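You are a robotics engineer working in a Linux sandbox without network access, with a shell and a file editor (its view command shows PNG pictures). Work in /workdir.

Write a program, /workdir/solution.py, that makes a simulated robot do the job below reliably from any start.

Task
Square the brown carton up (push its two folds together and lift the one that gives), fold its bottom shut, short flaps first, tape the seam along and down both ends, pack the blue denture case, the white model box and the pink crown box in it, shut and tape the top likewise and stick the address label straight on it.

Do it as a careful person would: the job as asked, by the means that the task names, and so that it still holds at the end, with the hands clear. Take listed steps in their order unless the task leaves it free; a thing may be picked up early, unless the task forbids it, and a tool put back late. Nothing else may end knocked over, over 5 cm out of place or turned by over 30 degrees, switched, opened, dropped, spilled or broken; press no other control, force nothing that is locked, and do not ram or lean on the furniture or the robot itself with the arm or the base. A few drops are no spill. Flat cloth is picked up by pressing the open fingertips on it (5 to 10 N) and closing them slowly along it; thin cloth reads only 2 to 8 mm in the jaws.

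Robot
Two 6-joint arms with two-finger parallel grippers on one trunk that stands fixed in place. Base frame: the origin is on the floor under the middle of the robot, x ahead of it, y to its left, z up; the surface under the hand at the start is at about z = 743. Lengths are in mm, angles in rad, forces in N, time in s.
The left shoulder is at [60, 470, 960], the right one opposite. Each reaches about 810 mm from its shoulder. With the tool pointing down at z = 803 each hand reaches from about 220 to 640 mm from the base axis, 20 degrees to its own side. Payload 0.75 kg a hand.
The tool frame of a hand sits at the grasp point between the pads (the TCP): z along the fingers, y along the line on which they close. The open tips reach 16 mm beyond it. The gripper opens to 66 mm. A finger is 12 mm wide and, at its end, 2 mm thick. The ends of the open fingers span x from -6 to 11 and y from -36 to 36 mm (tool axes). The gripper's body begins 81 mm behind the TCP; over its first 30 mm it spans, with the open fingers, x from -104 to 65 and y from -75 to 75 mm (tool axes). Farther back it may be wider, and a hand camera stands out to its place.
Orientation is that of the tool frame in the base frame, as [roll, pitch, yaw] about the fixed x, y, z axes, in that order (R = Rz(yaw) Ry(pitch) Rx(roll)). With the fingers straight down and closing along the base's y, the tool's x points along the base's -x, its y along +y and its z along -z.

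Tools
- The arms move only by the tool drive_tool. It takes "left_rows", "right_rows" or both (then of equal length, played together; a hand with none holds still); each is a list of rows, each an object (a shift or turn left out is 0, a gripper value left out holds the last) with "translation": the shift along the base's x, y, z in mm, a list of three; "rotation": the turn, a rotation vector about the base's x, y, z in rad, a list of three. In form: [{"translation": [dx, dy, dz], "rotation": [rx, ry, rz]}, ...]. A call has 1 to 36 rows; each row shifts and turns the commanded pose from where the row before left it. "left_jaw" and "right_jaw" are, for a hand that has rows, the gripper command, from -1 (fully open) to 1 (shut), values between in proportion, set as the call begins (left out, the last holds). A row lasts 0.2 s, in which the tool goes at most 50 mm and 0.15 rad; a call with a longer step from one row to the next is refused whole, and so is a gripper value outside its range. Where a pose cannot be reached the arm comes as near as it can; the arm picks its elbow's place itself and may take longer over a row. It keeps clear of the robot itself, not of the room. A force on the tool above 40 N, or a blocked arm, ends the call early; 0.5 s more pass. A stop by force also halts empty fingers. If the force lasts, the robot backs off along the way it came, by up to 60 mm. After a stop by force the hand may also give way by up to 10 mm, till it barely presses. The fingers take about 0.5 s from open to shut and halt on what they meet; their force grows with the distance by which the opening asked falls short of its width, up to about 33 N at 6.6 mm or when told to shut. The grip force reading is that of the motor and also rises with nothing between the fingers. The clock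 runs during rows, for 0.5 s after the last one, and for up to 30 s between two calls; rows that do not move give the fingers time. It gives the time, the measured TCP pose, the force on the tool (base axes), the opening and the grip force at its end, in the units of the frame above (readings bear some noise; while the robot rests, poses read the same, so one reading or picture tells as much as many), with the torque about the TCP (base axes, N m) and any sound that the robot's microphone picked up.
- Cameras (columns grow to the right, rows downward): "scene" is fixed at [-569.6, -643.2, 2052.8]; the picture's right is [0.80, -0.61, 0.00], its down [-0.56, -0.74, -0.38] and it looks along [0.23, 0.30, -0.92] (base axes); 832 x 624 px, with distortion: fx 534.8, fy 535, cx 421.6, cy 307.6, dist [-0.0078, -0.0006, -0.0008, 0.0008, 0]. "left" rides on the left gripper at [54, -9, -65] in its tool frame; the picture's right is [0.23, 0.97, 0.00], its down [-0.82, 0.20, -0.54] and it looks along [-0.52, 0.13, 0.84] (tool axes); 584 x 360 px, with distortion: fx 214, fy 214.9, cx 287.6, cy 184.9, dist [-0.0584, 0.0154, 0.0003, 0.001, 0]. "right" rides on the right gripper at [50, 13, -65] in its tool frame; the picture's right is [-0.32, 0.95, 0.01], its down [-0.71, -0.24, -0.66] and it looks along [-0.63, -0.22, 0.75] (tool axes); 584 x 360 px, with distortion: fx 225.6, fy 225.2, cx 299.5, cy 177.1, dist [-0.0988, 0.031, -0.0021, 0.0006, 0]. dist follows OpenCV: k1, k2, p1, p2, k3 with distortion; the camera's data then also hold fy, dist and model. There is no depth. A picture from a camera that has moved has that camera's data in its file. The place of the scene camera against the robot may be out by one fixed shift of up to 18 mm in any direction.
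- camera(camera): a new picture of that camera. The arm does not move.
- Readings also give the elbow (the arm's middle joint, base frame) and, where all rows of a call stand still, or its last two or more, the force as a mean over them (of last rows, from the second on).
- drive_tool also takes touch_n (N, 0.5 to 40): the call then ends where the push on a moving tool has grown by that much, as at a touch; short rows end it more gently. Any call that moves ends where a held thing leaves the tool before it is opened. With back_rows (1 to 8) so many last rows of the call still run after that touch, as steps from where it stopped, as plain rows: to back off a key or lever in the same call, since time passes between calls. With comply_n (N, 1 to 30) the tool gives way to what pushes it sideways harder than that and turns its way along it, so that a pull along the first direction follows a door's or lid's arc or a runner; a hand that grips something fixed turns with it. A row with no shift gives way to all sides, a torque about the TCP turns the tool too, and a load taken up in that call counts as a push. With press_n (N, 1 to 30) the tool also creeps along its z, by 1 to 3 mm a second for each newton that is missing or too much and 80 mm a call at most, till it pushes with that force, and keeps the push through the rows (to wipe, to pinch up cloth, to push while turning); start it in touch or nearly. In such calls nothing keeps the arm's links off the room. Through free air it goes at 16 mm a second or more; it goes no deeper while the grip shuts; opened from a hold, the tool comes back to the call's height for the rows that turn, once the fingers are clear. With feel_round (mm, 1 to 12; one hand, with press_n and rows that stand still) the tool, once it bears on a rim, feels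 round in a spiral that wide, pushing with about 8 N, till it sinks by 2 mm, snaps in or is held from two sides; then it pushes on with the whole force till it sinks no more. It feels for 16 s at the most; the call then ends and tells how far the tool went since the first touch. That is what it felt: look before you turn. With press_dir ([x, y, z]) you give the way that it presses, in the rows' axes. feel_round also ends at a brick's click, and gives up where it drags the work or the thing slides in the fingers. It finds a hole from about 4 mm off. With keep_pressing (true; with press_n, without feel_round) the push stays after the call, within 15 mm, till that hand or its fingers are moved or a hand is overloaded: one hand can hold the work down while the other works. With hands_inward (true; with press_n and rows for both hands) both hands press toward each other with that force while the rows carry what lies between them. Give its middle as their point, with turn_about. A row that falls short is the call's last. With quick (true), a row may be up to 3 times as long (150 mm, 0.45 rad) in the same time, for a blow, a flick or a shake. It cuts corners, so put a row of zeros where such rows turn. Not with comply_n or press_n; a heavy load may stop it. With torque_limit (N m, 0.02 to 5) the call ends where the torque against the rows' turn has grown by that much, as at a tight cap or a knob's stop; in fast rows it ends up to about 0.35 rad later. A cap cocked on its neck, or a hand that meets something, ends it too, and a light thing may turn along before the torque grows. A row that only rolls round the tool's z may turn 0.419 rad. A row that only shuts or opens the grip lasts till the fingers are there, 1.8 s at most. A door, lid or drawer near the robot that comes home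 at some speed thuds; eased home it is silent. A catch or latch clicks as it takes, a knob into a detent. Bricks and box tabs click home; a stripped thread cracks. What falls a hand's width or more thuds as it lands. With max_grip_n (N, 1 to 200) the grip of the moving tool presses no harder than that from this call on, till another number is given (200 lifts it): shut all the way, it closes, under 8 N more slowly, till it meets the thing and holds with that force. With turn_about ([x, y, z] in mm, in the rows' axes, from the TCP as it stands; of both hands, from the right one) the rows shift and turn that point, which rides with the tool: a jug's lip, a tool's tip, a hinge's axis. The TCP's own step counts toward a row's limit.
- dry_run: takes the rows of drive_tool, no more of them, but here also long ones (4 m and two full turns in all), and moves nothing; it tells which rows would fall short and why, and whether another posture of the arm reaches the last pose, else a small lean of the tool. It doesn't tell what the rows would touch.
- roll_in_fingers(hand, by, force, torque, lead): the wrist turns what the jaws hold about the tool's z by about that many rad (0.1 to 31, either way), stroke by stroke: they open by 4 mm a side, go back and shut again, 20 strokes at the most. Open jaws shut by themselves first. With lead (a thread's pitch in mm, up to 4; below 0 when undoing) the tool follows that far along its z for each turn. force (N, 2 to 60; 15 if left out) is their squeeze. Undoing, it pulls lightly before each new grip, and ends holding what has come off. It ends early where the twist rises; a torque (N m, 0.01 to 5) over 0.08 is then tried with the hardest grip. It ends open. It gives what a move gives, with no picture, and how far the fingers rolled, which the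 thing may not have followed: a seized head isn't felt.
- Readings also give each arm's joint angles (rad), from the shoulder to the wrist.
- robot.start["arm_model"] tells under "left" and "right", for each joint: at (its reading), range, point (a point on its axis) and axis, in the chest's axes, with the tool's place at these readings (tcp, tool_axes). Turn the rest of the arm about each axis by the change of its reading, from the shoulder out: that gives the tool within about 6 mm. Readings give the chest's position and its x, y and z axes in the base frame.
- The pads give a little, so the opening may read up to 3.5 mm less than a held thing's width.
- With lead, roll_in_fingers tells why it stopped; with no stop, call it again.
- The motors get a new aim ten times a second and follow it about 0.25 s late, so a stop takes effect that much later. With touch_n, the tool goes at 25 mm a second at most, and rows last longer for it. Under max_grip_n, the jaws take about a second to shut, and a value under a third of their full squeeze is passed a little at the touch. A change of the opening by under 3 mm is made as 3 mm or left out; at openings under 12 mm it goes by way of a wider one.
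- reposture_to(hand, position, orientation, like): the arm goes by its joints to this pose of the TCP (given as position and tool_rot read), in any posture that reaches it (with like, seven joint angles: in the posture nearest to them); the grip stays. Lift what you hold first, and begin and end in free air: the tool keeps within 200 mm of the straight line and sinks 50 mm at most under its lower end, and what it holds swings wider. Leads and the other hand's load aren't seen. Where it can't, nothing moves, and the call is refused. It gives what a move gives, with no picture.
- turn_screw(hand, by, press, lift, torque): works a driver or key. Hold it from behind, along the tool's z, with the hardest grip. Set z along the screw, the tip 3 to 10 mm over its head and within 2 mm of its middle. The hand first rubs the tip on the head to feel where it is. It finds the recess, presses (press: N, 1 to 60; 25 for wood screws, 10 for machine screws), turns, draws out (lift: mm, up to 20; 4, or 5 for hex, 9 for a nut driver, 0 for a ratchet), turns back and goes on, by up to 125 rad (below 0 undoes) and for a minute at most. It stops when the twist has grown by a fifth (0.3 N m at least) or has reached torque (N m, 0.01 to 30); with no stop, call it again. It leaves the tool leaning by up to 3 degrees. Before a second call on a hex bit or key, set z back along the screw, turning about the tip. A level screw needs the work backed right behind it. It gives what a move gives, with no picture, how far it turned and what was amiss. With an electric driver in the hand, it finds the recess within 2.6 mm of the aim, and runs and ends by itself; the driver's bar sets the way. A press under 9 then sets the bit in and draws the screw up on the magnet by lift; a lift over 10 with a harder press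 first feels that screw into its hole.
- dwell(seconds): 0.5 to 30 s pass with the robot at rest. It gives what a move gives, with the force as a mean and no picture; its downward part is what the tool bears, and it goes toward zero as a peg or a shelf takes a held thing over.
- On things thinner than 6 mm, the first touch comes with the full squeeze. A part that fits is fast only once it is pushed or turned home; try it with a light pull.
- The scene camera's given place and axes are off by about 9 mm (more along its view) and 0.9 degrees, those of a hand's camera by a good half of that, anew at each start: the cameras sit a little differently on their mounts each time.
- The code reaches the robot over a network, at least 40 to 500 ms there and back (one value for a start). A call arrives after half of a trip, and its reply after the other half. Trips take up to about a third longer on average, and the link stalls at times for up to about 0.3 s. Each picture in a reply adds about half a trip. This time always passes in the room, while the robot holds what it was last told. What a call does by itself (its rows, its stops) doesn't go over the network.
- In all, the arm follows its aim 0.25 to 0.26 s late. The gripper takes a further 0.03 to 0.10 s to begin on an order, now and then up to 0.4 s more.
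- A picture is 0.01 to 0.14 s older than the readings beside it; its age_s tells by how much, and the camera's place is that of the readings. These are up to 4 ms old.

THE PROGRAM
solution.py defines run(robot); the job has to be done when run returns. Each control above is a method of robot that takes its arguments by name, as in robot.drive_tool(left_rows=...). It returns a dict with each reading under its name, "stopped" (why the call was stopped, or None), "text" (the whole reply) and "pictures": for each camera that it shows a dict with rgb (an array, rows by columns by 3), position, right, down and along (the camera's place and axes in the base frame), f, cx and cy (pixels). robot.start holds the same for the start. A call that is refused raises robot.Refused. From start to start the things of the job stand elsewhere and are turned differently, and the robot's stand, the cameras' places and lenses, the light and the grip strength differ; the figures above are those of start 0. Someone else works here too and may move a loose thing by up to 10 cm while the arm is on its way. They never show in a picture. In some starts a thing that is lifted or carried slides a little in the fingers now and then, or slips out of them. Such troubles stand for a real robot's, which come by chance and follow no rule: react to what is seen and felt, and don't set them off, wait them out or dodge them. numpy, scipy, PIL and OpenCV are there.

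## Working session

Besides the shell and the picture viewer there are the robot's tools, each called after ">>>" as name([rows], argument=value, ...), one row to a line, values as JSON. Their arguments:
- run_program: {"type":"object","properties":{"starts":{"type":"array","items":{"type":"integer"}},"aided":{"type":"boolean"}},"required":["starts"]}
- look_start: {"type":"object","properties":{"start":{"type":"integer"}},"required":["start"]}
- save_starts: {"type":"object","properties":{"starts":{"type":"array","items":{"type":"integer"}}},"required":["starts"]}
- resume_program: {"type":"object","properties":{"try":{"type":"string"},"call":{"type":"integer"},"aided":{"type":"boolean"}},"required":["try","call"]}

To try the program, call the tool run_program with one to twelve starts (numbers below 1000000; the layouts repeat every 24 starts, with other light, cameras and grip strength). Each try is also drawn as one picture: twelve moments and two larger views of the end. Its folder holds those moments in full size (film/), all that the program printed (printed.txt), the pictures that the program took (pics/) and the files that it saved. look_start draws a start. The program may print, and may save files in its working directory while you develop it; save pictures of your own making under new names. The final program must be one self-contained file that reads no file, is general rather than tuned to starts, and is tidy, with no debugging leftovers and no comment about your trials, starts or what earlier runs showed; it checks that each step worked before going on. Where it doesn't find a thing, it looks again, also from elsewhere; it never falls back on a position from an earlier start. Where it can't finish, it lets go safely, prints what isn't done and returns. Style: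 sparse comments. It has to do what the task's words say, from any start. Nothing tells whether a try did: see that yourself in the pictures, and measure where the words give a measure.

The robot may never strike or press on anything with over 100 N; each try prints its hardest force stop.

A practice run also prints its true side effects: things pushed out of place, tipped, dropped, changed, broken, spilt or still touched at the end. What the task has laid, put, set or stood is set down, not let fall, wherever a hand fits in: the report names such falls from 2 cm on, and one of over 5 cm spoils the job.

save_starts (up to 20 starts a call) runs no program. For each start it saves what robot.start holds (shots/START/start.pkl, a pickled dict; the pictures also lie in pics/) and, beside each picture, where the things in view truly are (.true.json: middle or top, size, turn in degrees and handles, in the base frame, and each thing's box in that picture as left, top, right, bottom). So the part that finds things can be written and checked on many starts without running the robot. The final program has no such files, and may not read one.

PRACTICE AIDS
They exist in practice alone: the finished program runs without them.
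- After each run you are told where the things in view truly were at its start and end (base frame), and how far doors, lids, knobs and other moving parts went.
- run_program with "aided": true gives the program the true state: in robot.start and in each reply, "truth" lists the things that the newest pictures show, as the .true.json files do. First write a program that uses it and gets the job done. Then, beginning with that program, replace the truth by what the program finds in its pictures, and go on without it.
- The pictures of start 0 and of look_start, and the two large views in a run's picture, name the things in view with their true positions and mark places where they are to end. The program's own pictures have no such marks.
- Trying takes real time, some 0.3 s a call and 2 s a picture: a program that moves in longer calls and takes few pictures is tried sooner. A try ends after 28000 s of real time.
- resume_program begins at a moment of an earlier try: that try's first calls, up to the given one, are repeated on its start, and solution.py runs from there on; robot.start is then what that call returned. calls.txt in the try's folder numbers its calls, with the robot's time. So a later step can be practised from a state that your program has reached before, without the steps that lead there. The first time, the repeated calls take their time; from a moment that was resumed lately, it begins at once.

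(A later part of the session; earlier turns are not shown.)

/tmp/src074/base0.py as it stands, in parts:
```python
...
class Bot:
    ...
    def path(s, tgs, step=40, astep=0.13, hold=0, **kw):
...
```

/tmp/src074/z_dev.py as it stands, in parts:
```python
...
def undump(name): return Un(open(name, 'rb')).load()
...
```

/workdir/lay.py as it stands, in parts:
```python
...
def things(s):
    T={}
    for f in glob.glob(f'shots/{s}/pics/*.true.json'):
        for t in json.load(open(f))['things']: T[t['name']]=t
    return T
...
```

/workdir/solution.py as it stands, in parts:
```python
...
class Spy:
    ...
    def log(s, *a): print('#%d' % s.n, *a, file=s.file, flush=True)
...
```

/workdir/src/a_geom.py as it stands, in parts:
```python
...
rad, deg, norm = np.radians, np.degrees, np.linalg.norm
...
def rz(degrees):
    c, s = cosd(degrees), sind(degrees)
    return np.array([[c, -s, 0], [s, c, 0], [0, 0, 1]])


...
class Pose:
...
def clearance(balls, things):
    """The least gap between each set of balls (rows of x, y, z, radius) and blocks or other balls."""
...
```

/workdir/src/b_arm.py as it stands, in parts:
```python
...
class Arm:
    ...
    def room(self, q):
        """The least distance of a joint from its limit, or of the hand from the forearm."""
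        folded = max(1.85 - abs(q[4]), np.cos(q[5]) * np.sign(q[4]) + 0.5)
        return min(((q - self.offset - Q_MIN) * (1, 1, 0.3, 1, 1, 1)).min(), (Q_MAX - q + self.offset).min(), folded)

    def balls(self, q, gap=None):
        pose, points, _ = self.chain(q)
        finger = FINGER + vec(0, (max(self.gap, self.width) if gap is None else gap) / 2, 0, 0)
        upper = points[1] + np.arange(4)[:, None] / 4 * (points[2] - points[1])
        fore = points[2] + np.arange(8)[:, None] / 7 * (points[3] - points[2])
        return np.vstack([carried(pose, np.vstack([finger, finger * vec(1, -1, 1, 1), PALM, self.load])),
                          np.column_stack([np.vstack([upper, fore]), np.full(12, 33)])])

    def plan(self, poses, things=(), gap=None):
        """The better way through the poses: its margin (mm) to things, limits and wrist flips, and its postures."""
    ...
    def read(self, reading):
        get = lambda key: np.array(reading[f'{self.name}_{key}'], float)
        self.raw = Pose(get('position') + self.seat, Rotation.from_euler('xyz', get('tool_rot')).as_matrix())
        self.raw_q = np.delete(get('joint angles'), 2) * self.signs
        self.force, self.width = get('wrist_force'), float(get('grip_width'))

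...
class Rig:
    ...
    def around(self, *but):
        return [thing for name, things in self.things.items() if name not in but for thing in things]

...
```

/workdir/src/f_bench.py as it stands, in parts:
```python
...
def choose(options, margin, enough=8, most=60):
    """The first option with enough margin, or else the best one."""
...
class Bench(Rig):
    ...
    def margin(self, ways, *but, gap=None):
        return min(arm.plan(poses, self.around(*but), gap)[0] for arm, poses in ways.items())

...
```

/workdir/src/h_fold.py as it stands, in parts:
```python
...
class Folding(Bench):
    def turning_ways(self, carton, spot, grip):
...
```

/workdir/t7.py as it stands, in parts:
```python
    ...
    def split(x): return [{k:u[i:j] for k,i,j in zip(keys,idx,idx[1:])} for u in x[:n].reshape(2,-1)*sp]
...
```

```bash
cd /workdir && cat > tr.sh <<'E'
#!/bin/bash
# tr.sh run starts(comma list or *) [pattern]: trace lines of the runs
cd /workdir; for s in ${2//,/ }; do [ "$2" = all ] && s='*'; for d in runs/$1_start$s; do echo "## ${d#runs/}"; grep -E '^#[0-9]+ (>|REFUSED|   stopped)' $d/log.txt | grep -E "${3:-.}" | sed 's/^#//; s/ > / /; s/; the commanded.*//; s/(the readings.*//; s/see carton/c/' | cut -c1-150; done; done
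E
cat > lg.sh <<'E'
#!/bin/bash
# lg.sh run start from to : log lines of these calls
awk -v a=$3 -v b=$4 '{n=substr($1,2)+0; if(n>=a&&n<=b) print substr($0,2,170)}' /workdir/runs/$1_start$2/log.txt
E
chmod +x lg.sh
./tr.sh 075 9; for d in runs/075_*; do echo $d $(stat -c %y $d/solution.py | cut -c12-19) $(stat -c %y $d/views.pkl | cut -c12-19) $(stat -c %y $d/log.txt | cut -c12-19); done
```

```text
## 075_start9
118 == survey cpu 43
123 c 466 -139 747 -24 88 0 0 0 0 0.73 C=[402, -114, 751] y-24 t0 lw=2
135 c 403 -111 747 -62 88 0 0 0 0 0.63 C=[371, -52, 751] y-63 t0 lw=2
147 c 392 -110 747 -78 88 0 0 0 0 0.71 C=[377, -45, 751] y-78 t0 lw=2
179 c 404 -156 747 -78 9 0 0 0 0 0.61 C=[401, -147, 751] y-79 t0 lw=80
179 == square cpu 47
179 turn to [ 400. -120.] -82 15
212 c 402 -119 747 -81 4 -0 -0 1 -0 0.73 C=[329, -129, 866] y-81 t90 lw=86
212 == stand_on_top cpu 53
230 c 405 -127 747 -81 3 55 69 0 0 0.74 C=[331, -137, 866] y-81 t90 lb=54 lw=87 rb=55
267 c 407 -130 747 -84 -1 85 87 43 23 0.72 C=[333, -141, 866] y-84 t90 fb=40 kb=22 lb=84 lw=90 rb=86
285 c 403 -131 747 -86 0 86 86 46 41 0.73 C=[329, -138, 866] y-87 t90 fb=44 kb=40 lb=85 lw=90 rb=86
285 == fold_flaps cpu 61
289 see tape 529 -357 775 26 0.23 [([492.0, -393.0, 779.0], 26.0)]
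296 see tape 525 -365 773 27 0.67 [([492.0, -393.0, 779.0], 26.0)]
300 see tape 526 -363 773 27 0.52 [([492.0, -393.0, 779.0], 26.0)]
317 held [ -3.   2.   1. 124.   0.   1.] 0.5 true swing 125 pry 0 h [ 1. -2. 12.]
326 held [ -4.   1.   1. 129.   0.   0.] 0.48 true swing 129 pry 0 h [ 2. -2. 12.]
335 held [ -4.   2.   0. 140.   1.   0.] 0.56 true swing 140 pry -0 h [ 3. -1. 14.]
342 c 404 -131 747 -87 1 85 88 44 41 0.72 C=[329, -138, 866] y-87 t90 fb=44 kb=40 lb=85 lw=90 rb=86
350 stick (22, 12, -30) 1 0
356 stick (114, -20, -82) 1 0
365 c 401 -130 747 -86 1 90 90 90 90 0.65 C=[327, -138, 866] y-86 t90 fb=90 kb=90 lb=90 lw=89
368 bare -136..-112 -96..-4 112..136
375 held [ -4.   2.  -0. 139.  -1.   0.] 0.52 true swing 139 pry -2 h [ 2. -1. 13.]
382 c 402 -130 746 -86 1 90 90 90 90 0.66 C=[327, -138, 866] y-86 t90 fb=90 kb=90 lb=90 lw=89
390 stick (-114, -43, -4) 1 0
402 held [ -7.   2.   0. 139.   1.   1.] 0.53 true swing 140 pry 0 h [ 4. -1. 16.]
403 lay 16 [69, 40]
419 see tape 526 -366 773 27 0.65 [([493.0, -393.0, 779.0], 26.0)]
424 c 401 -131 747 -85 0 90 90 90 90 0.58 C=[328, -138, 866] y-86 t90 fb=90 kb=90 lb=90 lw=89 rb=90
430 bare 124..136
434 see tape 527 -364 773 27 0.52 [([493.0, -393.0, 779.0], 26.0)]
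453 held [ -4.   2.   0. 120.   1.   0.] 0.54 true swing 120 pry 0 h [ 1. -2. 13.]
462 held [ -5.   2.  -1. 131.   0.   1.] 0.53 true swing 132 pry -0 h [ 3. -2. 15.]
471 held [ -5.   2.  -1. 140.   1.   0.] 0.53 true swing 140 pry 1 h [ 4. -2. 15.]
478 c 402 -131 747 -86 1 90 90 90 90 0.62 C=[328, -138, 866] y-86 t90 fb=90 kb=90 lb=90 lw=89
488 stick (22, 12, -30) 1 0
493 stick (114, -20, -82) 1 0
503 held [ -7.   2.  -1. 139.  -4.   1.] 0.52 true swing 140 pry -5 h [ 4. -2. 16.]
504 lay 16 [69, 40]
506 REFUSED reposture_to it found no way there; nothing moved
521 see tape 525 -367 773 27 0.62 [([492.0, -394.0, 779.0], 26.0)]
526 c 392 -133 747 -85 -0 90 90 90 90 0.58 C=[318, -142, 866] y-85 t90 fb=90 kb=90 lb=90 lw=89 rb=90
532 bare
532 == tape cpu 72
532 turn to [ 360. -120.] -88 10
562 c 363 -119 748 -88 -0 0 0 0 0 0.72 C=[362, -122, 895] y-88 t180 fb=90 kb=90 lb=90 lw=89
562 == lay_on_side cpu 74
562 turn to [ 360. -180.] -94 10
592 c 361 -179 747 -94 0 0 0 1 1 0.75 C=[431, -188, 797] y-94 t90 kb=90 lb=89 lw=89 rb=89
592 == stand_upright cpu 82
594 pack relay white left 10 [340.  30.] 12
598 see white 385 165 748 5 79 55 46 0.95 [([387.0, 162.0, 773.0], 4.0)]
606 picked white model box left [79. 55. 46.] 53.8
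619 see white 340 31 747 -80 79 55 47 0.93 [([340.0, 28.0, 773.0], -81.0)]
619 pack white right 16 -1 1 19
624 see white 340 31 747 -80 79 55 47 0.03 [([422.0, 25.0, 773.0], -84.0)]
631 see white 421 28 747 -83 80 56 46 0.90 [([422.0, 25.0, 773.0], -84.0)]
635 see white 420 28 747 -84 80 56 46 0.97 [([422.0, 25.0, 773.0], -84.0)]
643 picked white model box right [80. 56. 46.] 53.9
649 c 361 -179 747 -94 1 0 -0 1 2 0.76 C=[431, -188, 797] y-94 t90 fb=90 kb=90 lb=89 lw=89 rb=89
663 inside white model box [-42.  16.   7.] 0.94 expected [-45.  18.  13.]
665 pack relay blue  left 45 [340.  30.] 11
670 see blue 555 44 749 15 78 53 36 0.41 [([553.0, 39.0, 770.0], -166.0)]
678 picked blue denture case left [78. 53. 36.] 57.6
696 see blue 348 32 747 62 81 51 37 0.84 [([346.0, 29.0, 770.0], 62.0)]
696 pack blue  right 22 1 1 19
701 see blue 347 33 747 63 81 51 37 0.36 [([346.0, 29.0, 770.0], 62.0)]
708 see blue 347 33 748 61 78 52 38 0.79 [([346.0, 29.0, 770.0], 62.0)]
712 see blue 347 33 748 62 78 52 38 0.54 [([346.0, 29.0, 770.0], 62.0)]
720 picked blue denture case right [78. 52. 38.] 57.5
726 c 361 -179 747 -94 1 1 -2 1 3 0.71 C=[431, -188, 797] y-94 t90 fb=90 kb=90 lb=89 lw=89
742 inside blue denture case [40. 12.  9.] 0.65 expected [44. 16. 15.]
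744 pack relay pink  left 10 [340.  30.] 15
748 see pink 563 181 748 41 45 36 22 0.83 [([563.0, 177.0, 762.0], 41.0)]
756 picked pink crown box left [45. 36. 22.] 45.2
769 see pink 342 26 748 159 45 37 23 0.88 [([341.0, 24.0, 762.0], 159.0)]
769 pack pink  right 22 1 1 22
775 see pink 342 26 748 160 45 37 23 0.64 [([341.0, 24.0, 762.0], 159.0)]
780 picked pink crown box right [45. 37. 23.] 37.0
786 c 361 -172 747 -93 1 1 -4 0 1 0.79 C=[430, -180, 797] y-94 t90 fb=90 kb=90 lb=89 lw=89 rb=89
801 inside pink crown box [23. 36. 53.] 0.78 expected [51. 39. 59.]
801 == pack cpu 94
801 turn to slide [ 380. -100.] -82 21
826 c 367 -103 747 -82 1 0 1 1 1 0.65 C=[437, -97, 797] y-83 t90 kb=90 lb=89 lw=89 rb=89
826 == make_closable cpu 97
847 c 369 -107 747 -83 -0 52 52 1 1 0.73 C=[439, -102, 797] y-83 t90 kb=90 lb=89 lt=51 lw=89 rb=89 rt=51
885 c 368 -111 747 -87 -1 85 89 41 23 0.79 C=[439, -110, 797] y-87 t90 fb=90 ft=22 kb=90 kt=40 lb=89 lt=84 lw=89 rb=89 rt=86
904 c 368 -112 747 -88 -1 87 89 48 43 0.79 C=[438, -111, 797] y-88 t90 fb=90 ft=42 kb=90 kt=45 lb=89 lt=86 lw=89 rt=87
904 == fold_flaps cpu 102
908 see tape 526 -365 773 27 0.55 [([492.0, -394.0, 779.0], 26.0)]
928 held [ -6.   3.   1. 121.   0.   0.] 0.56 true swing 121 pry 0 h [ 2. -2. 14.]
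937 held [ -7.   2.   0. 133.   1.   0.] 0.55 true swing 133 pry 0 h [ 5. -2. 16.]
944 c 368 -112 747 -87 -1 85 90 46 44 0.76 C=[438, -111, 797] y-88 t90 ft=42 kb=90 kt=45 lb=89 lt=86 lw=89 rt=87
952 stick (22, 12, -30) 1 0
957 stick (114, -20, -82) 1 0
966 c 367 -112 747 -87 -1 90 90 90 90 0.67 C=[438, -111, 797] y-88 t90 fb=90 ft=90 kb=90 kt=90 lb=89 lt=90 lw=89
969 bare -132..-112 -96..-4 112..136
976 held [ -7.   2.   1. 133.  -2.  -0.] 0.52 true swing 133 pry -3 h [ 3. -2. 15.]
983 c 367 -112 747 -87 -1 90 90 90 90 0.68 C=[438, -111, 797] y-88 t90 fb=90 ft=90 kb=90 kt=90 lb=89 lt=90 lw=89
991 stick (-114, -43, -4) 1 0
1005 held [ -9.   2.   0. 134.   1.   0.] 0.54 true swing 134 pry 0 h [ 5. -2. 18.]
1006 lay 16 [64, 40]
1008 REFUSED reposture_to it found no way there; nothing moved
1023 see tape 525 -367 774 27 0.62 [([492.0, -395.0, 779.0], 26.0)]
1028 c 367 -112 747 -87 -1 90 90 90 90 0.62 C=[438, -111, 797] y-88 t90 fb=90 ft=90 kb=90 kt=90 lb=89 lt=90 lw=89 rt=90
1034 bare -132..-112
1038 see tape 525 -365 774 27 0.59 [([492.0, -395.0, 779.0], 26.0)]
1058 held [ -5.   3.   2. 116.   1.   0.] 0.53 true swing 117 pry 0 h [ 2. -2. 13.]
1067 held [ -6.   2.   2. 133.   1.   0.] 0.56 true swing 133 pry 0 h [ 6. -1. 15.]
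1074 c 368 -112 747 -87 -1 90 90 90 90 0.63 C=[438, -111, 797] y-88 t90 fb=90 ft=90 kb=90 kt=90 lb=89 lt=90 lw=89
1083 stick (-114, -43, -4) 1 0
1095 held [ -8.   2.   1. 133.   1.   1.] 0.54 true swing 133 pry 0 h [ 6. -2. 17.]
1096 lay 17 [63, 40]
1098 REFUSED reposture_to it found no way there; nothing moved
1114 see tape 524 -368 774 28 0.65 [([491.0, -395.0, 779.0], 26.0)]
1119 c 367 -112 747 -87 -1 90 90 90 90 0.61 C=[438, -111, 797] y-88 t90 fb=90 ft=90 kb=90 kt=90 lb=89 lt=90 lw=89 rt=90
1125 bare -132..-112
1129 see tape 525 -365 774 28 0.56 [([491.0, -395.0, 779.0], 26.0)]
1147 held [ -4.   2.   1. 115.   0.   0.] 0.5 true swing 115 pry 0 h [ 1. -2. 13.]
1156 held [ -4.   3.   1. 138.   1.  -0.] 0.56 true swing 138 pry 0 h [ 5. -2. 14.]
1163 c 368 -113 747 -87 -1 90 90 90 90 0.63 C=[438, -111, 797] y-88 t90 fb=90 ft=90 kb=90 kt=90 lb=89 lt=90 lw=89
1170 stick (-114, -43, -4) 1 0
1182 held [-17.   3.   1. 139.  -0.   0.] 0.54 true swing 139 pry -1 h [12. -2. 21.]
1183 lay 16 [69, 40]
1198 see tape 529 -365 773 28 0.64 [([495.0, -393.0, 779.0], 27.0)]
1203 c 367 -112 747 -88 -1 90 90 90 90 0.61 C=[438, -112, 797] y-88 t90 fb=90 ft=90 kb=90 kt=90 lb=89 lt=89 lw=89 rt=89
1209 bare
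1209 == tape cpu 114
1216 see address 666 140 822 -7 0.89 [([669.0, 135.0, 825.0], -97.0)]
1216 label 35 90 30
1220 see address 665 141 822 -7 0.92 [([669.0, 135.0, 825.0], -97.0)]
1234 c 367 -112 747 -88 -1 90 90 90 90 0.58 C=[438, -112, 797] y-88 t90 ft=90 kt=90 lt=89 rt=89
1273 c 368 -110 747 -87 -1 90 90 90 90 0.67 C=[439, -110, 797] y-88 t90 fb=90 ft=90 kb=90 kt=90 lb=89 lt=89 lw=89 rt=89
1278 label at [ 2. 20.  3.] 2.1286920514593675 0.88818264
1278 == stick_label cpu 115
runs/075_start0 01:06:53 01:11:37 01:18:14
runs/075_start1 01:06:47 01:11:39 01:18:01
runs/075_start10 01:06:32 01:11:06 01:50:56
runs/075_start12 01:06:28 01:11:36 01:27:16
runs/075_start14 01:06:48 01:11:35 01:23:09
runs/075_start3 01:06:25 01:11:04 01:36:06
runs/075_start4 01:06:25 01:11:16 01:39:39
runs/075_start9 01:06:49 01:11:35 01:49:47
```

```bash
cd /workdir && python3 -c "
from PIL import Image
im=Image.open('runs/075_start9/film.png'); print(im.size)
"; ls runs/075_start9/film; ./tr.sh 075 1 | head -12; ./tr.sh 075 3 | tail -n +28; ./tr.sh 075 14 | tail -16
```

```text
(1280, 1000)
00_0s.png
01_50s.png
02_98s.png
03_250s.png
04_388s.png
05_595s.png
06_821s.png
07_1013s.png
08_1250s.png
09_1713s.png
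10_2107s.png
11_2477s.png
## 075_start1
118 == survey cpu 47
123 c 456 -203 746 -50 88 0 0 0 0 0.67 lw=2
135 c 386 -201 746 -64 88 0 0 0 0 0.71 C=[351, -137, 746] y-64 t0 lw=2
169 c 409 -250 745 -64 9 0 0 0 0 0.58 C=[401, -238, 746] y-63 t0 lw=80
169 == square cpu 50
169 turn to [ 360. -120.] -76 9
200 c 345 -215 745 -52 46 0 0 0 0 0.55 C=[310, -174, 746] y-52 t0 lw=44
205 c 345 -215 745 -52 46 0 0 0 0 0.56 C=[310, -174, 746] y-52 t0 lw=45
208 trouble out of reach
215 c 344 -215 745 -52 45 0 0 0 0 0.60 C=[311, -174, 746] y-52 t0 lw=45
218 trouble out of reach
402 see tape 482 -352 769 13 0.68 [([448.0, -365.0, 770.0], 14.0)]
407 c 380 -102 741 -85 0 90 90 90 90 0.59 C=[308, -105, 858] y-85 t90 fb=90 kb=90 lb=90 lw=89 rb=90
413 bare -136..-112
417 see tape 482 -353 769 13 0.59 [([448.0, -365.0, 770.0], 14.0)]
437 held [ -7.   2.   2. 124.   0.   0.] 0.57 true swing 125 pry 0 h [ 4.  3. 22.]
446 held [ -8.   2.   3. 142.   0.   0.] 0.6 true swing 143 pry 0 h [ 5.  3. 21.]
453 c 380 -102 741 -85 1 90 90 90 90 0.60 C=[308, -105, 858] y-85 t90 fb=90 kb=90 lb=90 lw=89 rb=90
461 stick (-114, -43, -4) 1 0
474 held [-14.   2.   4. 141.   0.   1.] 0.49 true swing 142 pry -0 h [12.  3. 24.]
475 lay 17 [71, 40]
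489 see tape 487 -351 769 14 0.71 [([454.0, -364.0, 770.0], 14.0)]
494 c 380 -102 741 -85 0 90 90 90 90 0.57 C=[308, -105, 858] y-85 t90 fb=90 kb=90 lb=90 lw=89 rb=90
500 bare
500 == tape cpu 72
500 turn to [380. -60.] -88 -52
530 c 384 -60 742 -88 -0 0 0 0 0 0.73 C=[384, -56, 887] y-87 t180 fb=90 kb=90 lb=89 lw=89 rb=89
530 == lay_on_side cpu 78
530 turn to [ 340. -140.] -82 4
544    stopped in row 3 (left hand): the force on the tool passed its limit at 40 N 
544 trouble stopped in row 3 (left hand): the force on the tool passed its limit at 40 N 
560 c 310 -118 741 -92 -1 0 0 0 0 0.54 C=[310, -115, 887] y-92 t180 fb=90 kb=90 lb=89 lw=89 rb=89
560 turn to [ 340. -140.] -82 4
591 c 238 -146 742 -91 -3 0 3 1 -0 0.40 C=[329, -141, 805] y-90 t103 fb=90 lb=89 lw=89 rb=89
591 == stand_upright cpu 110
593 pack relay white left 10 [415.   5.] 11
597 see white 563 177 743 -59 80 56 47 0.97 [([559.0, 181.0, 765.0], -59.0)]
605 picked white model box left [80. 56. 47.] 54.5
622 see white 414 5 742 -120 80 56 46 0.90 [([412.0, 8.0, 765.0], -119.0)]
622 pack white right 22 -1 -1 17
627 see white 413 5 742 -120 80 56 46 0.78 [([412.0, 8.0, 765.0], -119.0)]
635 picked white model box right [80. 56. 46.] 54.5
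641 c 270 -145 742 -97 1 2 -5 -3 12 0.42 C=[329, -141, 805] y-90 t103 fb=89 kb=89 lb=89 lw=89 rb=89
657 inside white model box [-41. -25.   9.] 0.54 expected [-46. -20.  15.]
659 pack relay blue  left 22 [340.  55.] 25
663 see blue 377 134 742 132 79 51 39 0.47 [([373.0, 136.0, 761.0], 132.0)]
671 picked blue denture case left [79. 51. 39.] 57.1
686 see blue 343 57 742 41 78 52 36 0.77 [([339.0, 60.0, 761.0], 41.0)]
686 pack blue  right 22 1 1 31
691 see blue 342 58 742 41 78 52 36 0.66 [([339.0, 60.0, 761.0], 41.0)]
699 picked blue denture case right [78. 52. 36.] 57.1
705 c 268 -145 742 -90 1 -0 -19 18 11 0.50 C=[329, -141, 804] y-91 t102 fb=89 kb=89 lb=89 lw=89 rb=89
722 inside blue denture case [35. -7. 10.] 0.57 expected [46. 20. 17.]
724 pack relay pink  left 12 [315.  55.] 9
728 see pink 461 169 744 146 45 36 24 0.63 [([458.0, 172.0, 754.0], 147.0)]
732 picked pink crown box left [45. 36. 24.] 45.5
745 see pink 317 55 742 59 46 38 22 0.93 [([313.0, 58.0, 754.0], 60.0)]
745 pack pink  right 16 1 1 17
751 see pink 318 54 742 60 46 38 22 0.34 [([313.0, 58.0, 754.0], 60.0)]
758 see pink 316 56 742 59 46 36 23 0.84 [([313.0, 58.0, 754.0], 60.0)]
762 see pink 315 55 742 59 46 36 23 0.28 [([313.0, 58.0, 754.0], 60.0)]
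769 see pink 316 56 742 59 46 36 23 0.84 [([313.0, 58.0, 754.0], 60.0)]
773 see pink 315 56 742 57 46 36 23 0.23 [([313.0, 58.0, 754.0], 60.0)]
780 see pink 316 56 742 60 46 36 23 0.82 [([313.0, 58.0, 754.0], 60.0)]
784 see pink 314 56 742 61 46 36 23 0.28 [([313.0, 58.0, 754.0], 60.0)]
791 see pink 316 56 742 59 46 36 24 0.85 [([313.0, 58.0, 754.0], 60.0)]
791 FAILED pack the pink crown box does not stay in its place ['pack:1928', 'pack_box:1906', 'pick_up:1840', 'approach:1195']
366 lay 18 [68, 40]
380 see tape 525 -371 766 4 0.80 [([486.0, -378.0, 766.0], 4.0)]
385 c 378 -131 739 -85 -1 90 90 90 90 0.61 C=[305, -137, 854] y-83 t90 fb=90 kb=90 lb=90 lw=89 rb=90
391 bare
391 == tape cpu 66
391 turn to [ 360. -120.] -82 8
423 c 362 -119 739 -84 -1 0 0 0 0 0.62 C=[360, -117, 883] y-82 t180 fb=90 kb=90 lb=89 lw=89 rb=89
423 == lay_on_side cpu 68
423 turn to [ 340. -140.] -82 10
455 c 296 -144 740 -79 -0 -3 0 58 46 0.49 C=[334, -147, 796] y-95 t98 fb=90 lb=89 lw=89 rb=89
455 == stand_upright cpu 80
457 pack relay blue  left 22 [290.  55.] 11
461 see blue 290 165 742 109 81 53 36 0.28 [([284.0, 166.0, 756.0], -71.0)]
468 see blue 292 165 740 109 81 53 36 0.87 [([284.0, 166.0, 756.0], -71.0)]
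472 see blue 292 164 740 108 81 53 36 0.47 [([284.0, 166.0, 756.0], -71.0)]
478 FAILED pack a finger has landed on the blue denture case ['pack:1933', 'bring_near:1900', 'pick_up:1845']
```

View /workdir/runs/075_start9/film.png

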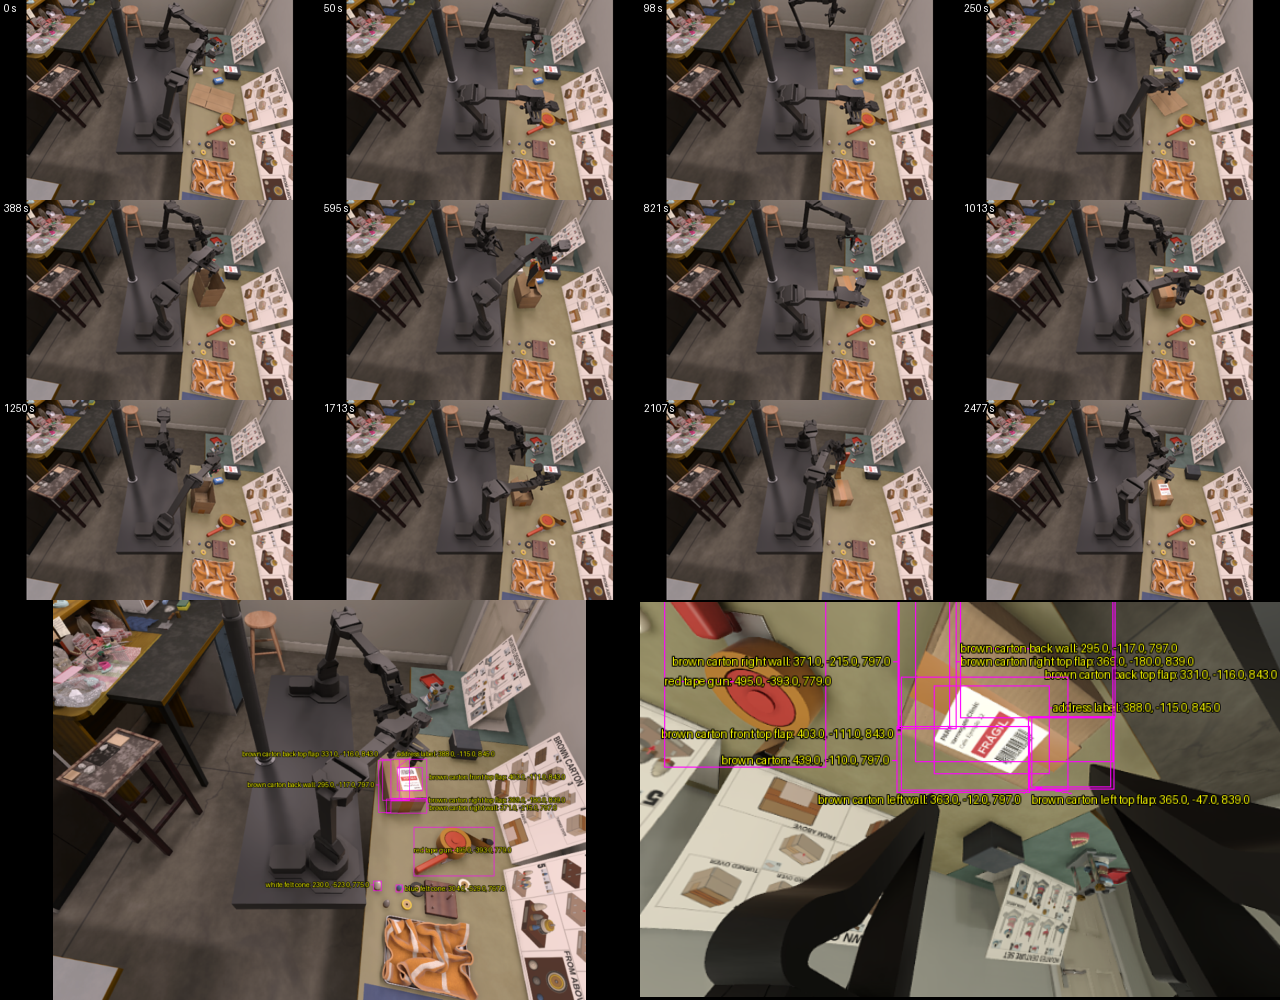

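```bash
cd /workdir && ./lg.sh 075 1 174 192 | cut -c1-140; ./lg.sh 075 14 428 447| cut -c1-140; ls runs/075_start1/film runs/075_start14/film | tr '\n' ' '; sed -n '176,190p' runs/075_start1/calls.txt | cut -c1-40 | tr '\n' ' '; sed -n '432,446p' runs/075_start14/calls.txt | cut -c1-40 | tr '\n' ' '
```

```text
174 clamp:1418 R tip 198,162,339 lag -0,1,-3 push 0,0,0 F -2,-7,1 w60
175 clamp:1418 R tip 136,-6,169 lag 1,0,1 push 0,0,0 F -5,-5,2 w60
176 clamp:1419 L tip -112,-6,113 lag -1,0,-3 push 0,0,0 F -8,1,4 w60 R tip 124,-7,110 lag 1,1,0 push 0,0,0 F 2,2,2 w60
177 clamp:1420 L tip -112,-6,111 lag -1,1,-1 push 0,0,0 F 2,-0,2 w60
178 clamp:1421 L tip -99,-8,112 lag -0,3,-2 push 0,0,0 F -13,0,4 w60 R tip 115,-6,110 lag -3,1,-0 push 0,0,0 F 8,5,-5 w60
179 clamp:1424 L tip -98,-8,112 lag -1,2,-2 push 4,0,0 F -15,1,2 w60 R tip 112,-5,110 lag -1,0,-1 push -4,-0,0 F 8,1,-2 w60
180 clamp:1424 L tip -123,7,192 lag -0,4,4 push 4,-0,0 F 4,-1,-4 w60 R tip 87,2,194 lag 0,1,1 push -4,0,0 F 10,5,-3 w60
181 clamp:1424 L tip -188,49,221 lag -2,5,-2 push 4,-1,0 F 8,-0,-4 w60 R tip 2,23,218 lag 16,1,1 push -4,1,0 F -3,-8,1 w60
182 clamp:1424 L tip -231,66,139 lag -2,8,-3 push 4,-1,0 F 0,0,3 w60 R tip -34,32,146 lag 6,-4,-9 push -4,1,0 F 4,2,9 w60
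183 clamp:1424 L tip -231,66,126 lag -2,8,-2 push 4,-1,0 F -4,-3,3 w60 R tip -42,28,128 lag 14,-0,-4 push -4,1,0 F 1,-2,3 w60
184 clamp:1426 L tip -233,73,125 lag -0,1,-0 push 0,0,0 F 2,-1,2 w60 R tip -28,29,125 lag 1,-1,-1 push 0,0,0 F -3,-5,3 w60
185 clamp:1427 L tip -267,80,214 lag -0,2,0 push 0,0,0 F 5,1,-3 w60 R tip 6,21,213 lag 1,0,2 push 0,0,0 F -1,0,-4 w60
186 look:1173 L tip -213,153,279 lag 1,-1,-2 push 0,0,0 F -0,2,-2 w66
187 look:1173 L tip -218,159,307 lag -0,-0,-0 push 0,0,0 F 1,2,-4 w66
188 look:1173 L tip -305,14,344 lag -0,-1,-1 push 0,0,0 F 1,1,-4 w66
189 look:1173 R tip 17,179,481 lag 0,0,1 push 0,0,0 F 1,5,-1 w66
190 look:1173 R tip 25,167,496 lag 0,1,-0 push 0,0,0 F 1,4,-0 w66
191 look:1173 R tip 33,148,476 lag 0,1,-0 push 0,0,0 F 0,5,-0 w66
192 look:1173 R tip -86,-109,364 lag -1,1,-2 push 0,0,0 F -1,6,3 w66
428 clamp:1418 R tip 141,123,213 lag 3,0,1 push 0,0,0 F -1,-1,2 w60
429 clamp:1418 R tip 127,-21,169 lag 3,1,2 push 0,0,0 F -2,1,3 w60
430 clamp:1419 L tip -116,-16,115 lag -4,-3,-3 push 0,0,0 F -4,-1,3 w60 R tip 118,-18,109 lag 2,-2,2 push 0,0,0 F 0,-2,4 w60
431 clamp:1420 L tip -120,-21,112 lag -0,1,0 push 0,0,0 F 2,1,2 w60 R tip 117,-23,113 lag 2,3,-1 push 0,0,0 F -1,3,-6 w60
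432 clamp:1420 R tip 120,-19,112 lag -1,-1,-0 push 0,0,0 F -1,-3,3 w60
433 clamp:1421 L tip -105,-20,115 lag -1,0,-3 push 0,0,0 F -5,-2,4 w60 R tip 107,-16,111 lag -2,-3,1 push 0,0,0 F 0,-2,3 w60
434 clamp:1424 L tip -105,-19,114 lag -1,0,-2 push 4,-0,0 F -8,0,1 w60 R tip 107,-16,111 lag -2,-4,1 push -4,0,0 F 7,-2,4 w60
435 clamp:1424 L tip -101,-17,179 lag -1,3,1 push 4,0,0 F -9,-2,-6 w60 R tip 109,-10,181 lag -1,-2,-1 push -4,-0,0 F 7,-1,-5 w60
436 clamp:1424 L tip -86,-6,172 lag -7,10,-4 push 4,0,0 F -5,-5,2 w60 R tip 109,3,167 lag 8,5,2 push -4,-0,0 F -1,-5,2 w60
437 clamp:1424 L tip -79,3,87 lag -8,7,-9 push 4,0,0 F -4,-3,4 w60 R tip 113,11,78 lag 11,5,1 push -4,-0,0 F -0,-4,4 w60
438 clamp:1424 L tip -79,3,75 lag -9,7,-8 push 4,0,0 F -4,-4,3 w60 R tip 113,12,65 lag 11,4,1 push -4,-0,0 F -1,-5,4 w60
439 clamp:1426 L tip -84,7,71 lag -3,3,-5 push 0,0,0 F 1,1,2 w60 R tip 123,18,64 lag -0,-2,2 push 0,0,0 F -0,-2,2 w60
440 clamp:1427 L tip -120,7,160 lag -3,3,-3 push 0,0,0 F 6,2,-4 w60 R tip 156,16,154 lag 2,1,2 push 0,0,0 F -1,1,-4 w60
441 look:1173 L tip -94,78,202 lag -3,-2,-3 push 0,0,0 F -0,1,-3 w66
442 look:1173 L tip -105,69,229 lag -2,-0,-2 push 0,0,0 F 1,2,-4 w66
443 look:1173 L tip -141,-79,269 lag -2,1,-2 push 0,0,0 F 1,1,-4 w66
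444 look:1173 R tip 123,153,378 lag 1,-1,-1 push 0,0,0 F -1,6,0 w66
445 look:1173 R tip 126,148,386 lag 1,-0,-1 push 0,0,0 F -1,7,1 w66
446 look:1173 R tip 133,117,375 lag 2,-0,-3 push 0,0,0 F -3,6,1 w66
447 look:1173 R tip 102,-115,303 lag -0,2,0 push 0,0,0 F -2,4,2 w66
runs/075_start1/film: 00_0s.png 01_31s.png 02_57s.png 03_74s.png 04_98s.png 05_131s.png 06_165s.png 07_249s.png 08_310s.png 09_374s.png 10_463s.png 11_563s.png  runs/075_start14/film: 00_0s.png 01_35s.png 02_59s.png 03_92s.png 04_124s.png 05_208s.png 06_261s.png 07_375s.png 08_464s.png 09_643s.png 10_758s.png 11_850s.png 176 324.2 s drive_tool 177 325.1 s drive_tool 178 326.4 s drive_tool 179 327.6 s drive_tool 180 329.6 s drive_tool 181 332.1 s drive_tool 182 334.5 s drive_tool 183 336.2 s drive_tool 184 337.4 s drive_tool 185 339.9 s drive_tool 186 342.3 s drive_tool 187 343.7 s reposture_to 188 347.3 s drive_tool 189 352.1 s drive_tool 190 353.1 s reposture_to 432 772.4 s drive_tool 433 773.5 s drive_tool 434 774.7 s drive_tool 435 776.7 s drive_tool 436 779.0 s drive_tool 437 781.4 s drive_tool 438 783.0 s drive_tool 439 784.1 s drive_tool 440 786.5 s drive_tool 441 788.7 s drive_tool 442 790.0 s reposture_to 443 792.8 s drive_tool 444 797.2 s drive_tool 445 798.1 s reposture_to 446 799.2 s reposture_to 
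```

```bash
cd /workdir && export OMP_NUM_THREADS=1 && cat env.py | head -20; cat > /tmp/a.py <<'E'
exec(open('env.py').read())
import glob,re,os
for d in sorted(glob.glob('runs/075_*')):
    log=open(d+'/log.txt').read()
    for m in re.finditer(r'#(\d+) > turn to \[ *(-?\d+)\. +(-?\d+)\.\] (-?\d+) (-?\d+)',log):
        f=f'{d}/{m[1]}.pkl'
        if not os.path.exists(f): continue
        job=undump(f)[0]; spot=Pose((int(m[2]),int(m[3]),job.floor),rz(int(m[4])))
        c=job.carton
        y, z = (-38, 5) if not c.lying else (-19, 38) if c.lower else (-5, 38)
        grips = [(y, z, roll + 14 * (y == -19), *tilts) for tilts in ((12, 12), (20, 20), (15, 0)) for roll in (45, 60)]
        g,mm=choose(grips,lambda g: job.margin(job.turning_ways(c,spot,g),'carton',gap=60))
        ls=[l for l in log[m.end():].split('\n') if 'clamp:1424' in l][:5]
        ap=[]
        for l in ls:
            t=[np.array(eval(s)) for s in re.findall(r'tip (\S+)',l)]
            ap.append(round(norm(t[0]-t[1])))
        print(d[9:],m[1],c.lying,c.lower,c.x[[0,1,3,4]].round(),'->',m[2],m[3],m[4],g,round(mm),ap)
E
python3 /tmp/a.py; sed -n '/^def tip_at/,/^$/p;/^def pointing/,/^$/p' src/a_geom.py
```

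```text
import glob as _g
for _f in sorted(_g.glob('/workdir/src/[a-z]_*.py')): exec(compile(open(_f).read(),_f,'exec'))
def sheet(ims,cols,scale=1,out='/workdir/v/a.png'):
    ims=[cv2.resize(i,None,fx=scale,fy=scale,interpolation=cv2.INTER_AREA if scale<1 else cv2.INTER_CUBIC) for i in ims]
    h=max(i.shape[0] for i in ims)+2; w=max(i.shape[1] for i in ims)+2
    M=np.zeros((h*((len(ims)-1)//cols+1),w*cols,3),np.uint8)
    for k,i in enumerate(ims): M[k//cols*h:k//cols*h+i.shape[0],k%cols*w:k%cols*w+i.shape[1]]=i
    cv2.imwrite(out,M[...,::-1])
start0 155 True 0 [ 396. -290.  -73.    9.] -> 360 -180 -82 (-5, 38, 60, 20, 20) 13 [212, 211, 198, 195, 195]
start1 169 True 0 [ 409. -250.  -64.    9.] -> 360 -120 -76 (-5, 38, 60, 20, 20) 9 [210, 210, 192, 200, 193]
start10 191 True 0 [ 433. -137.  -80.    9.] -> 400 -100 -82 (-5, 38, 45, 12, 12) 16 [209, 208, 209, 208, 209]
start10 530 False 0 [ 398. -108.  -82.   -0.] -> 380 -120 -82 (-38, 5, 45, 12, 12) 17 [209, 208, 209, 209, 210]
start10 562 True 90 [ 383. -120.  -82.   -0.] -> 400 0 -82 (-19, 38, 59, 20, 20) 12 [211, 210, 193, 191, 189]
start12 168 True 0 [ 353. -258.  -86.    8.] -> 380 -160 -88 (-5, 38, 45, 12, 12) 15 [210, 210, 210, 210, 210]
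start14 168 True 0 [ 380. -209.  -74.   10.] -> 380 -120 -82 (-5, 38, 45, 12, 12) 11 [211, 210, 211, 210, 210]
start14 391 False 0 [ 378. -131.  -85.   -1.] -> 360 -120 -82 (-38, 5, 45, 12, 12) 18 [211, 210, 210, 211, 210]
start14 423 True 90 [ 362. -119.  -84.   -1.] -> 340 -140 -82 (-19, 38, 74, 20, 20) 13 [212, 210, 195, 192, 192]
start3 179 True 0 [ 353. -169.  -85.   10.] -> 380 -100 -82 (-5, 38, 45, 12, 12) 17 [211, 210, 208, 210, 209]
start3 500 False 0 [ 380. -102.  -85.    0.] -> 380 -60 -88 (-38, 5, 45, 12, 12) 28 [210, 209, 209, 209, 209]
start3 530 True 90 [384. -60. -88.  -0.] -> 340 -140 -82 (-19, 38, 74, 20, 20) 4 [211, 211, 194, 191, 193]
start4 167 True 0 [ 423. -168.  -83.    8.] -> 440 -120 -82 (-5, 38, 45, 12, 12) 12 [210, 209, 210, 210, 210]
start4 791 False 0 [ 409. -135.  -83.    0.] -> 420 -80 -76 (-38, 5, 45, 12, 12) 13 [210, 210, 209, 210, 209]
start4 821 True 90 [422. -79. -76.  -0.] -> 400 -180 -94 (-19, 38, 74, 12, 12) 9 [210, 208, 209, 209, 209]
start9 179 True 0 [ 404. -156.  -78.    9.] -> 400 -120 -82 (-5, 38, 45, 12, 12) 16 [210, 211, 210, 210, 210]
start9 532 False 0 [ 392. -133.  -85.   -0.] -> 360 -120 -88 (-38, 5, 45, 12, 12) 26 [211, 210, 210, 210, 209]
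start9 562 True 90 [ 363. -119.  -88.   -0.] -> 360 -180 -94 (-19, 38, 74, 12, 12) 12 [210, 209, 210, 210, 209]
def pointing(tilt, bearing=0, roll=0):
    """A tool that points down, tilted toward a bearing, with its camera on the lower side unless rolled."""
    return rz(bearing) @ ry(180 - tilt) @ rz(roll)

def tip_at(point, R, across=2.5):
    return Pose(np.asarray(point, float) - R @ vec(across, 0, 16), R)
```

```bash
cd /workdir && export OMP_NUM_THREADS=1; sed -n '/^def why/,/^def /p' t1.py; cat > /tmp/a.py <<'E'
exec(open('env.py').read()); exec(open('t1.py').read())
for f,sp in (('0/155',(360,-180,-82)),('1/169',(360,-120,-76)),('10/562',(400,0,-82)),('14/423',(340,-140,-82)),('3/530',(340,-140,-82))):
    job=undump('runs/075_start%s.pkl'%f)[0]; spot=Pose((*sp[:2],job.floor),rz(sp[2])); c=job.carton
    y, z = (-38, 5) if not c.lying else (-19, 38) if c.lower else (-5, 38)
    print(f)
    for tilts in ((12,12),(0,0),(12,0),(0,12)):
        print(' ',tilts,[[round(a.plan(w,job.around('carton'),60)[0]) for a,w in job.turning_ways(c,spot,(y,z,roll,*tilts)).items()] for roll in (30,45,60,74,90)])
    job.things.pop('carton')
    for a,w in job.turning_ways(c,spot,(y,z,74 if y==-19 else 45,12,12)).items():
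        tr=a.plan(w)[1]; r=[a.room(q) for q in tr]; i=int(np.argmin(r))
        print('   ',a.name,'room',round(r[i],2),i,len(tr),tr[i].round(2),{k:round(v) for k in job.things if (v:=clearance([a.balls(q,60) for q in tr],job.things[k]).min())<15})
E
python3 /tmp/a.py
```

```text
def why(a,poses):
    poses=filled(poses)
    for q in a.ik(poses[0]):
        t=[q]
        for p in poses[1:]: t.append(a.ik(p,t[-1]))
        r=[a.room(q) for q in t]; i=int(np.argmin(r)); print('  ',a.name,'room %.2f at %d/%d'%(r[i],i,len(t)),deg(t[i]).round(),'first',deg(t[0]).round()[3:],'last',deg(t[-1]).round()[3:],'jump %.2f'%abs(np.diff(t,axis=0)).max(initial=0))
0/155
  (12, 12) [[23, 0], [22, 1], [20, 1], [17, -101], [10, -104]]
  (0, 0) [[14, -116], [14, -118], [14, -118], [14, -118], [14, -118]]
  (12, 0) [[21, 0], [22, 1], [20, 1], [17, -101], [10, -104]]
  (0, 12) [[14, -116], [14, -118], [14, -118], [14, -118], [14, -118]]
    left room 0.22 3 17 [-1.2  1.   1.2 -0.1 -0.5  0.9] {}
    right room 0.01 0 17 [-0.4  0.6  1.8 -2.1 -1.8 -0.1] {}
1/169
  (12, 12) [[32, -104], [30, -104], [26, -104], [16, -105], [0, -108]]
  (0, 0) [[24, -122], [24, -122], [22, -124], [17, -124], [12, -124]]
  (12, 0) [[28, -104], [29, -104], [22, -104], [16, -105], [0, -108]]
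  (0, 12) [[24, -122], [24, -122], [23, -124], [23, -124], [12, -124]]
    left room 0.3 3 17 [-1.2  0.9  1.4 -0.4 -0.6  1.1] {}
    right room -0.04 0 17 [-0.2  0.8  1.5 -2.  -1.9 -0. ] {}
10/562
  (12, 12) [[-5, 11], [-2, 17], [2, 21], [6, 20], [9, 19]]
  (0, 0) [[-19, 1], [-19, 2], [-12, 3], [-4, 0], [-2, -2]]
  (12, 0) [[-19, 1], [-19, 2], [-12, 3], [-4, 0], [-2, -2]]
  (0, 12) [[-5, 11], [-2, 17], [2, 18], [6, 18], [12, 18]]
    left room 0.39 13 17 [-0.4  0.8  1.9  1.2 -1.2 -0.7] {'white model box': 6}
    right room 0.25 13 17 [ 0.4  1.   1.5 -1.6 -1.3  1. ] {}
14/423
  (12, 12) [[-12, -16], [-4, -22], [4, -8], [8, 8], [-1, 17]]
  (0, 0) [[-16, -14], [-13, -14], [-9, -15], [-9, -13], [-9, -13]]
  (12, 0) [[-16, -14], [-13, -14], [-9, -15], [-9, -13], [-9, -13]]
  (0, 12) [[-12, -16], [-4, -22], [4, -8], [8, 8], [4, 17]]
    left room 0.37 13 17 [-0.8  0.8  1.8  0.8 -1.  -0.7] {'pink crown box': 8}
    right room 0.28 16 17 [-0.   0.5  2.  -1.9 -1.5  0.9] {'tape gun': 8}
3/530
  (12, 12) [[-12, -40], [-6, -25], [8, -13], [12, -3], [-4, 3]]
  (0, 0) [[-24, -37], [-20, -40], [-13, -27], [-13, -17], [-13, -14]]
  (12, 0) [[-24, -37], [-20, -40], [-13, -27], [-13, -17], [-13, -14]]
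  (0, 12) [[-12, -40], [-6, -25], [8, -13], [0, -3], [-5, 3]]
    left room 0.37 13 17 [-0.8  0.8  1.8  0.8 -1.  -0.7] {'blue denture case': 12}
    right room 0.27 16 17 [-0.   0.5  2.  -1.9 -1.5  0.9] {'tape gun': -3}
```

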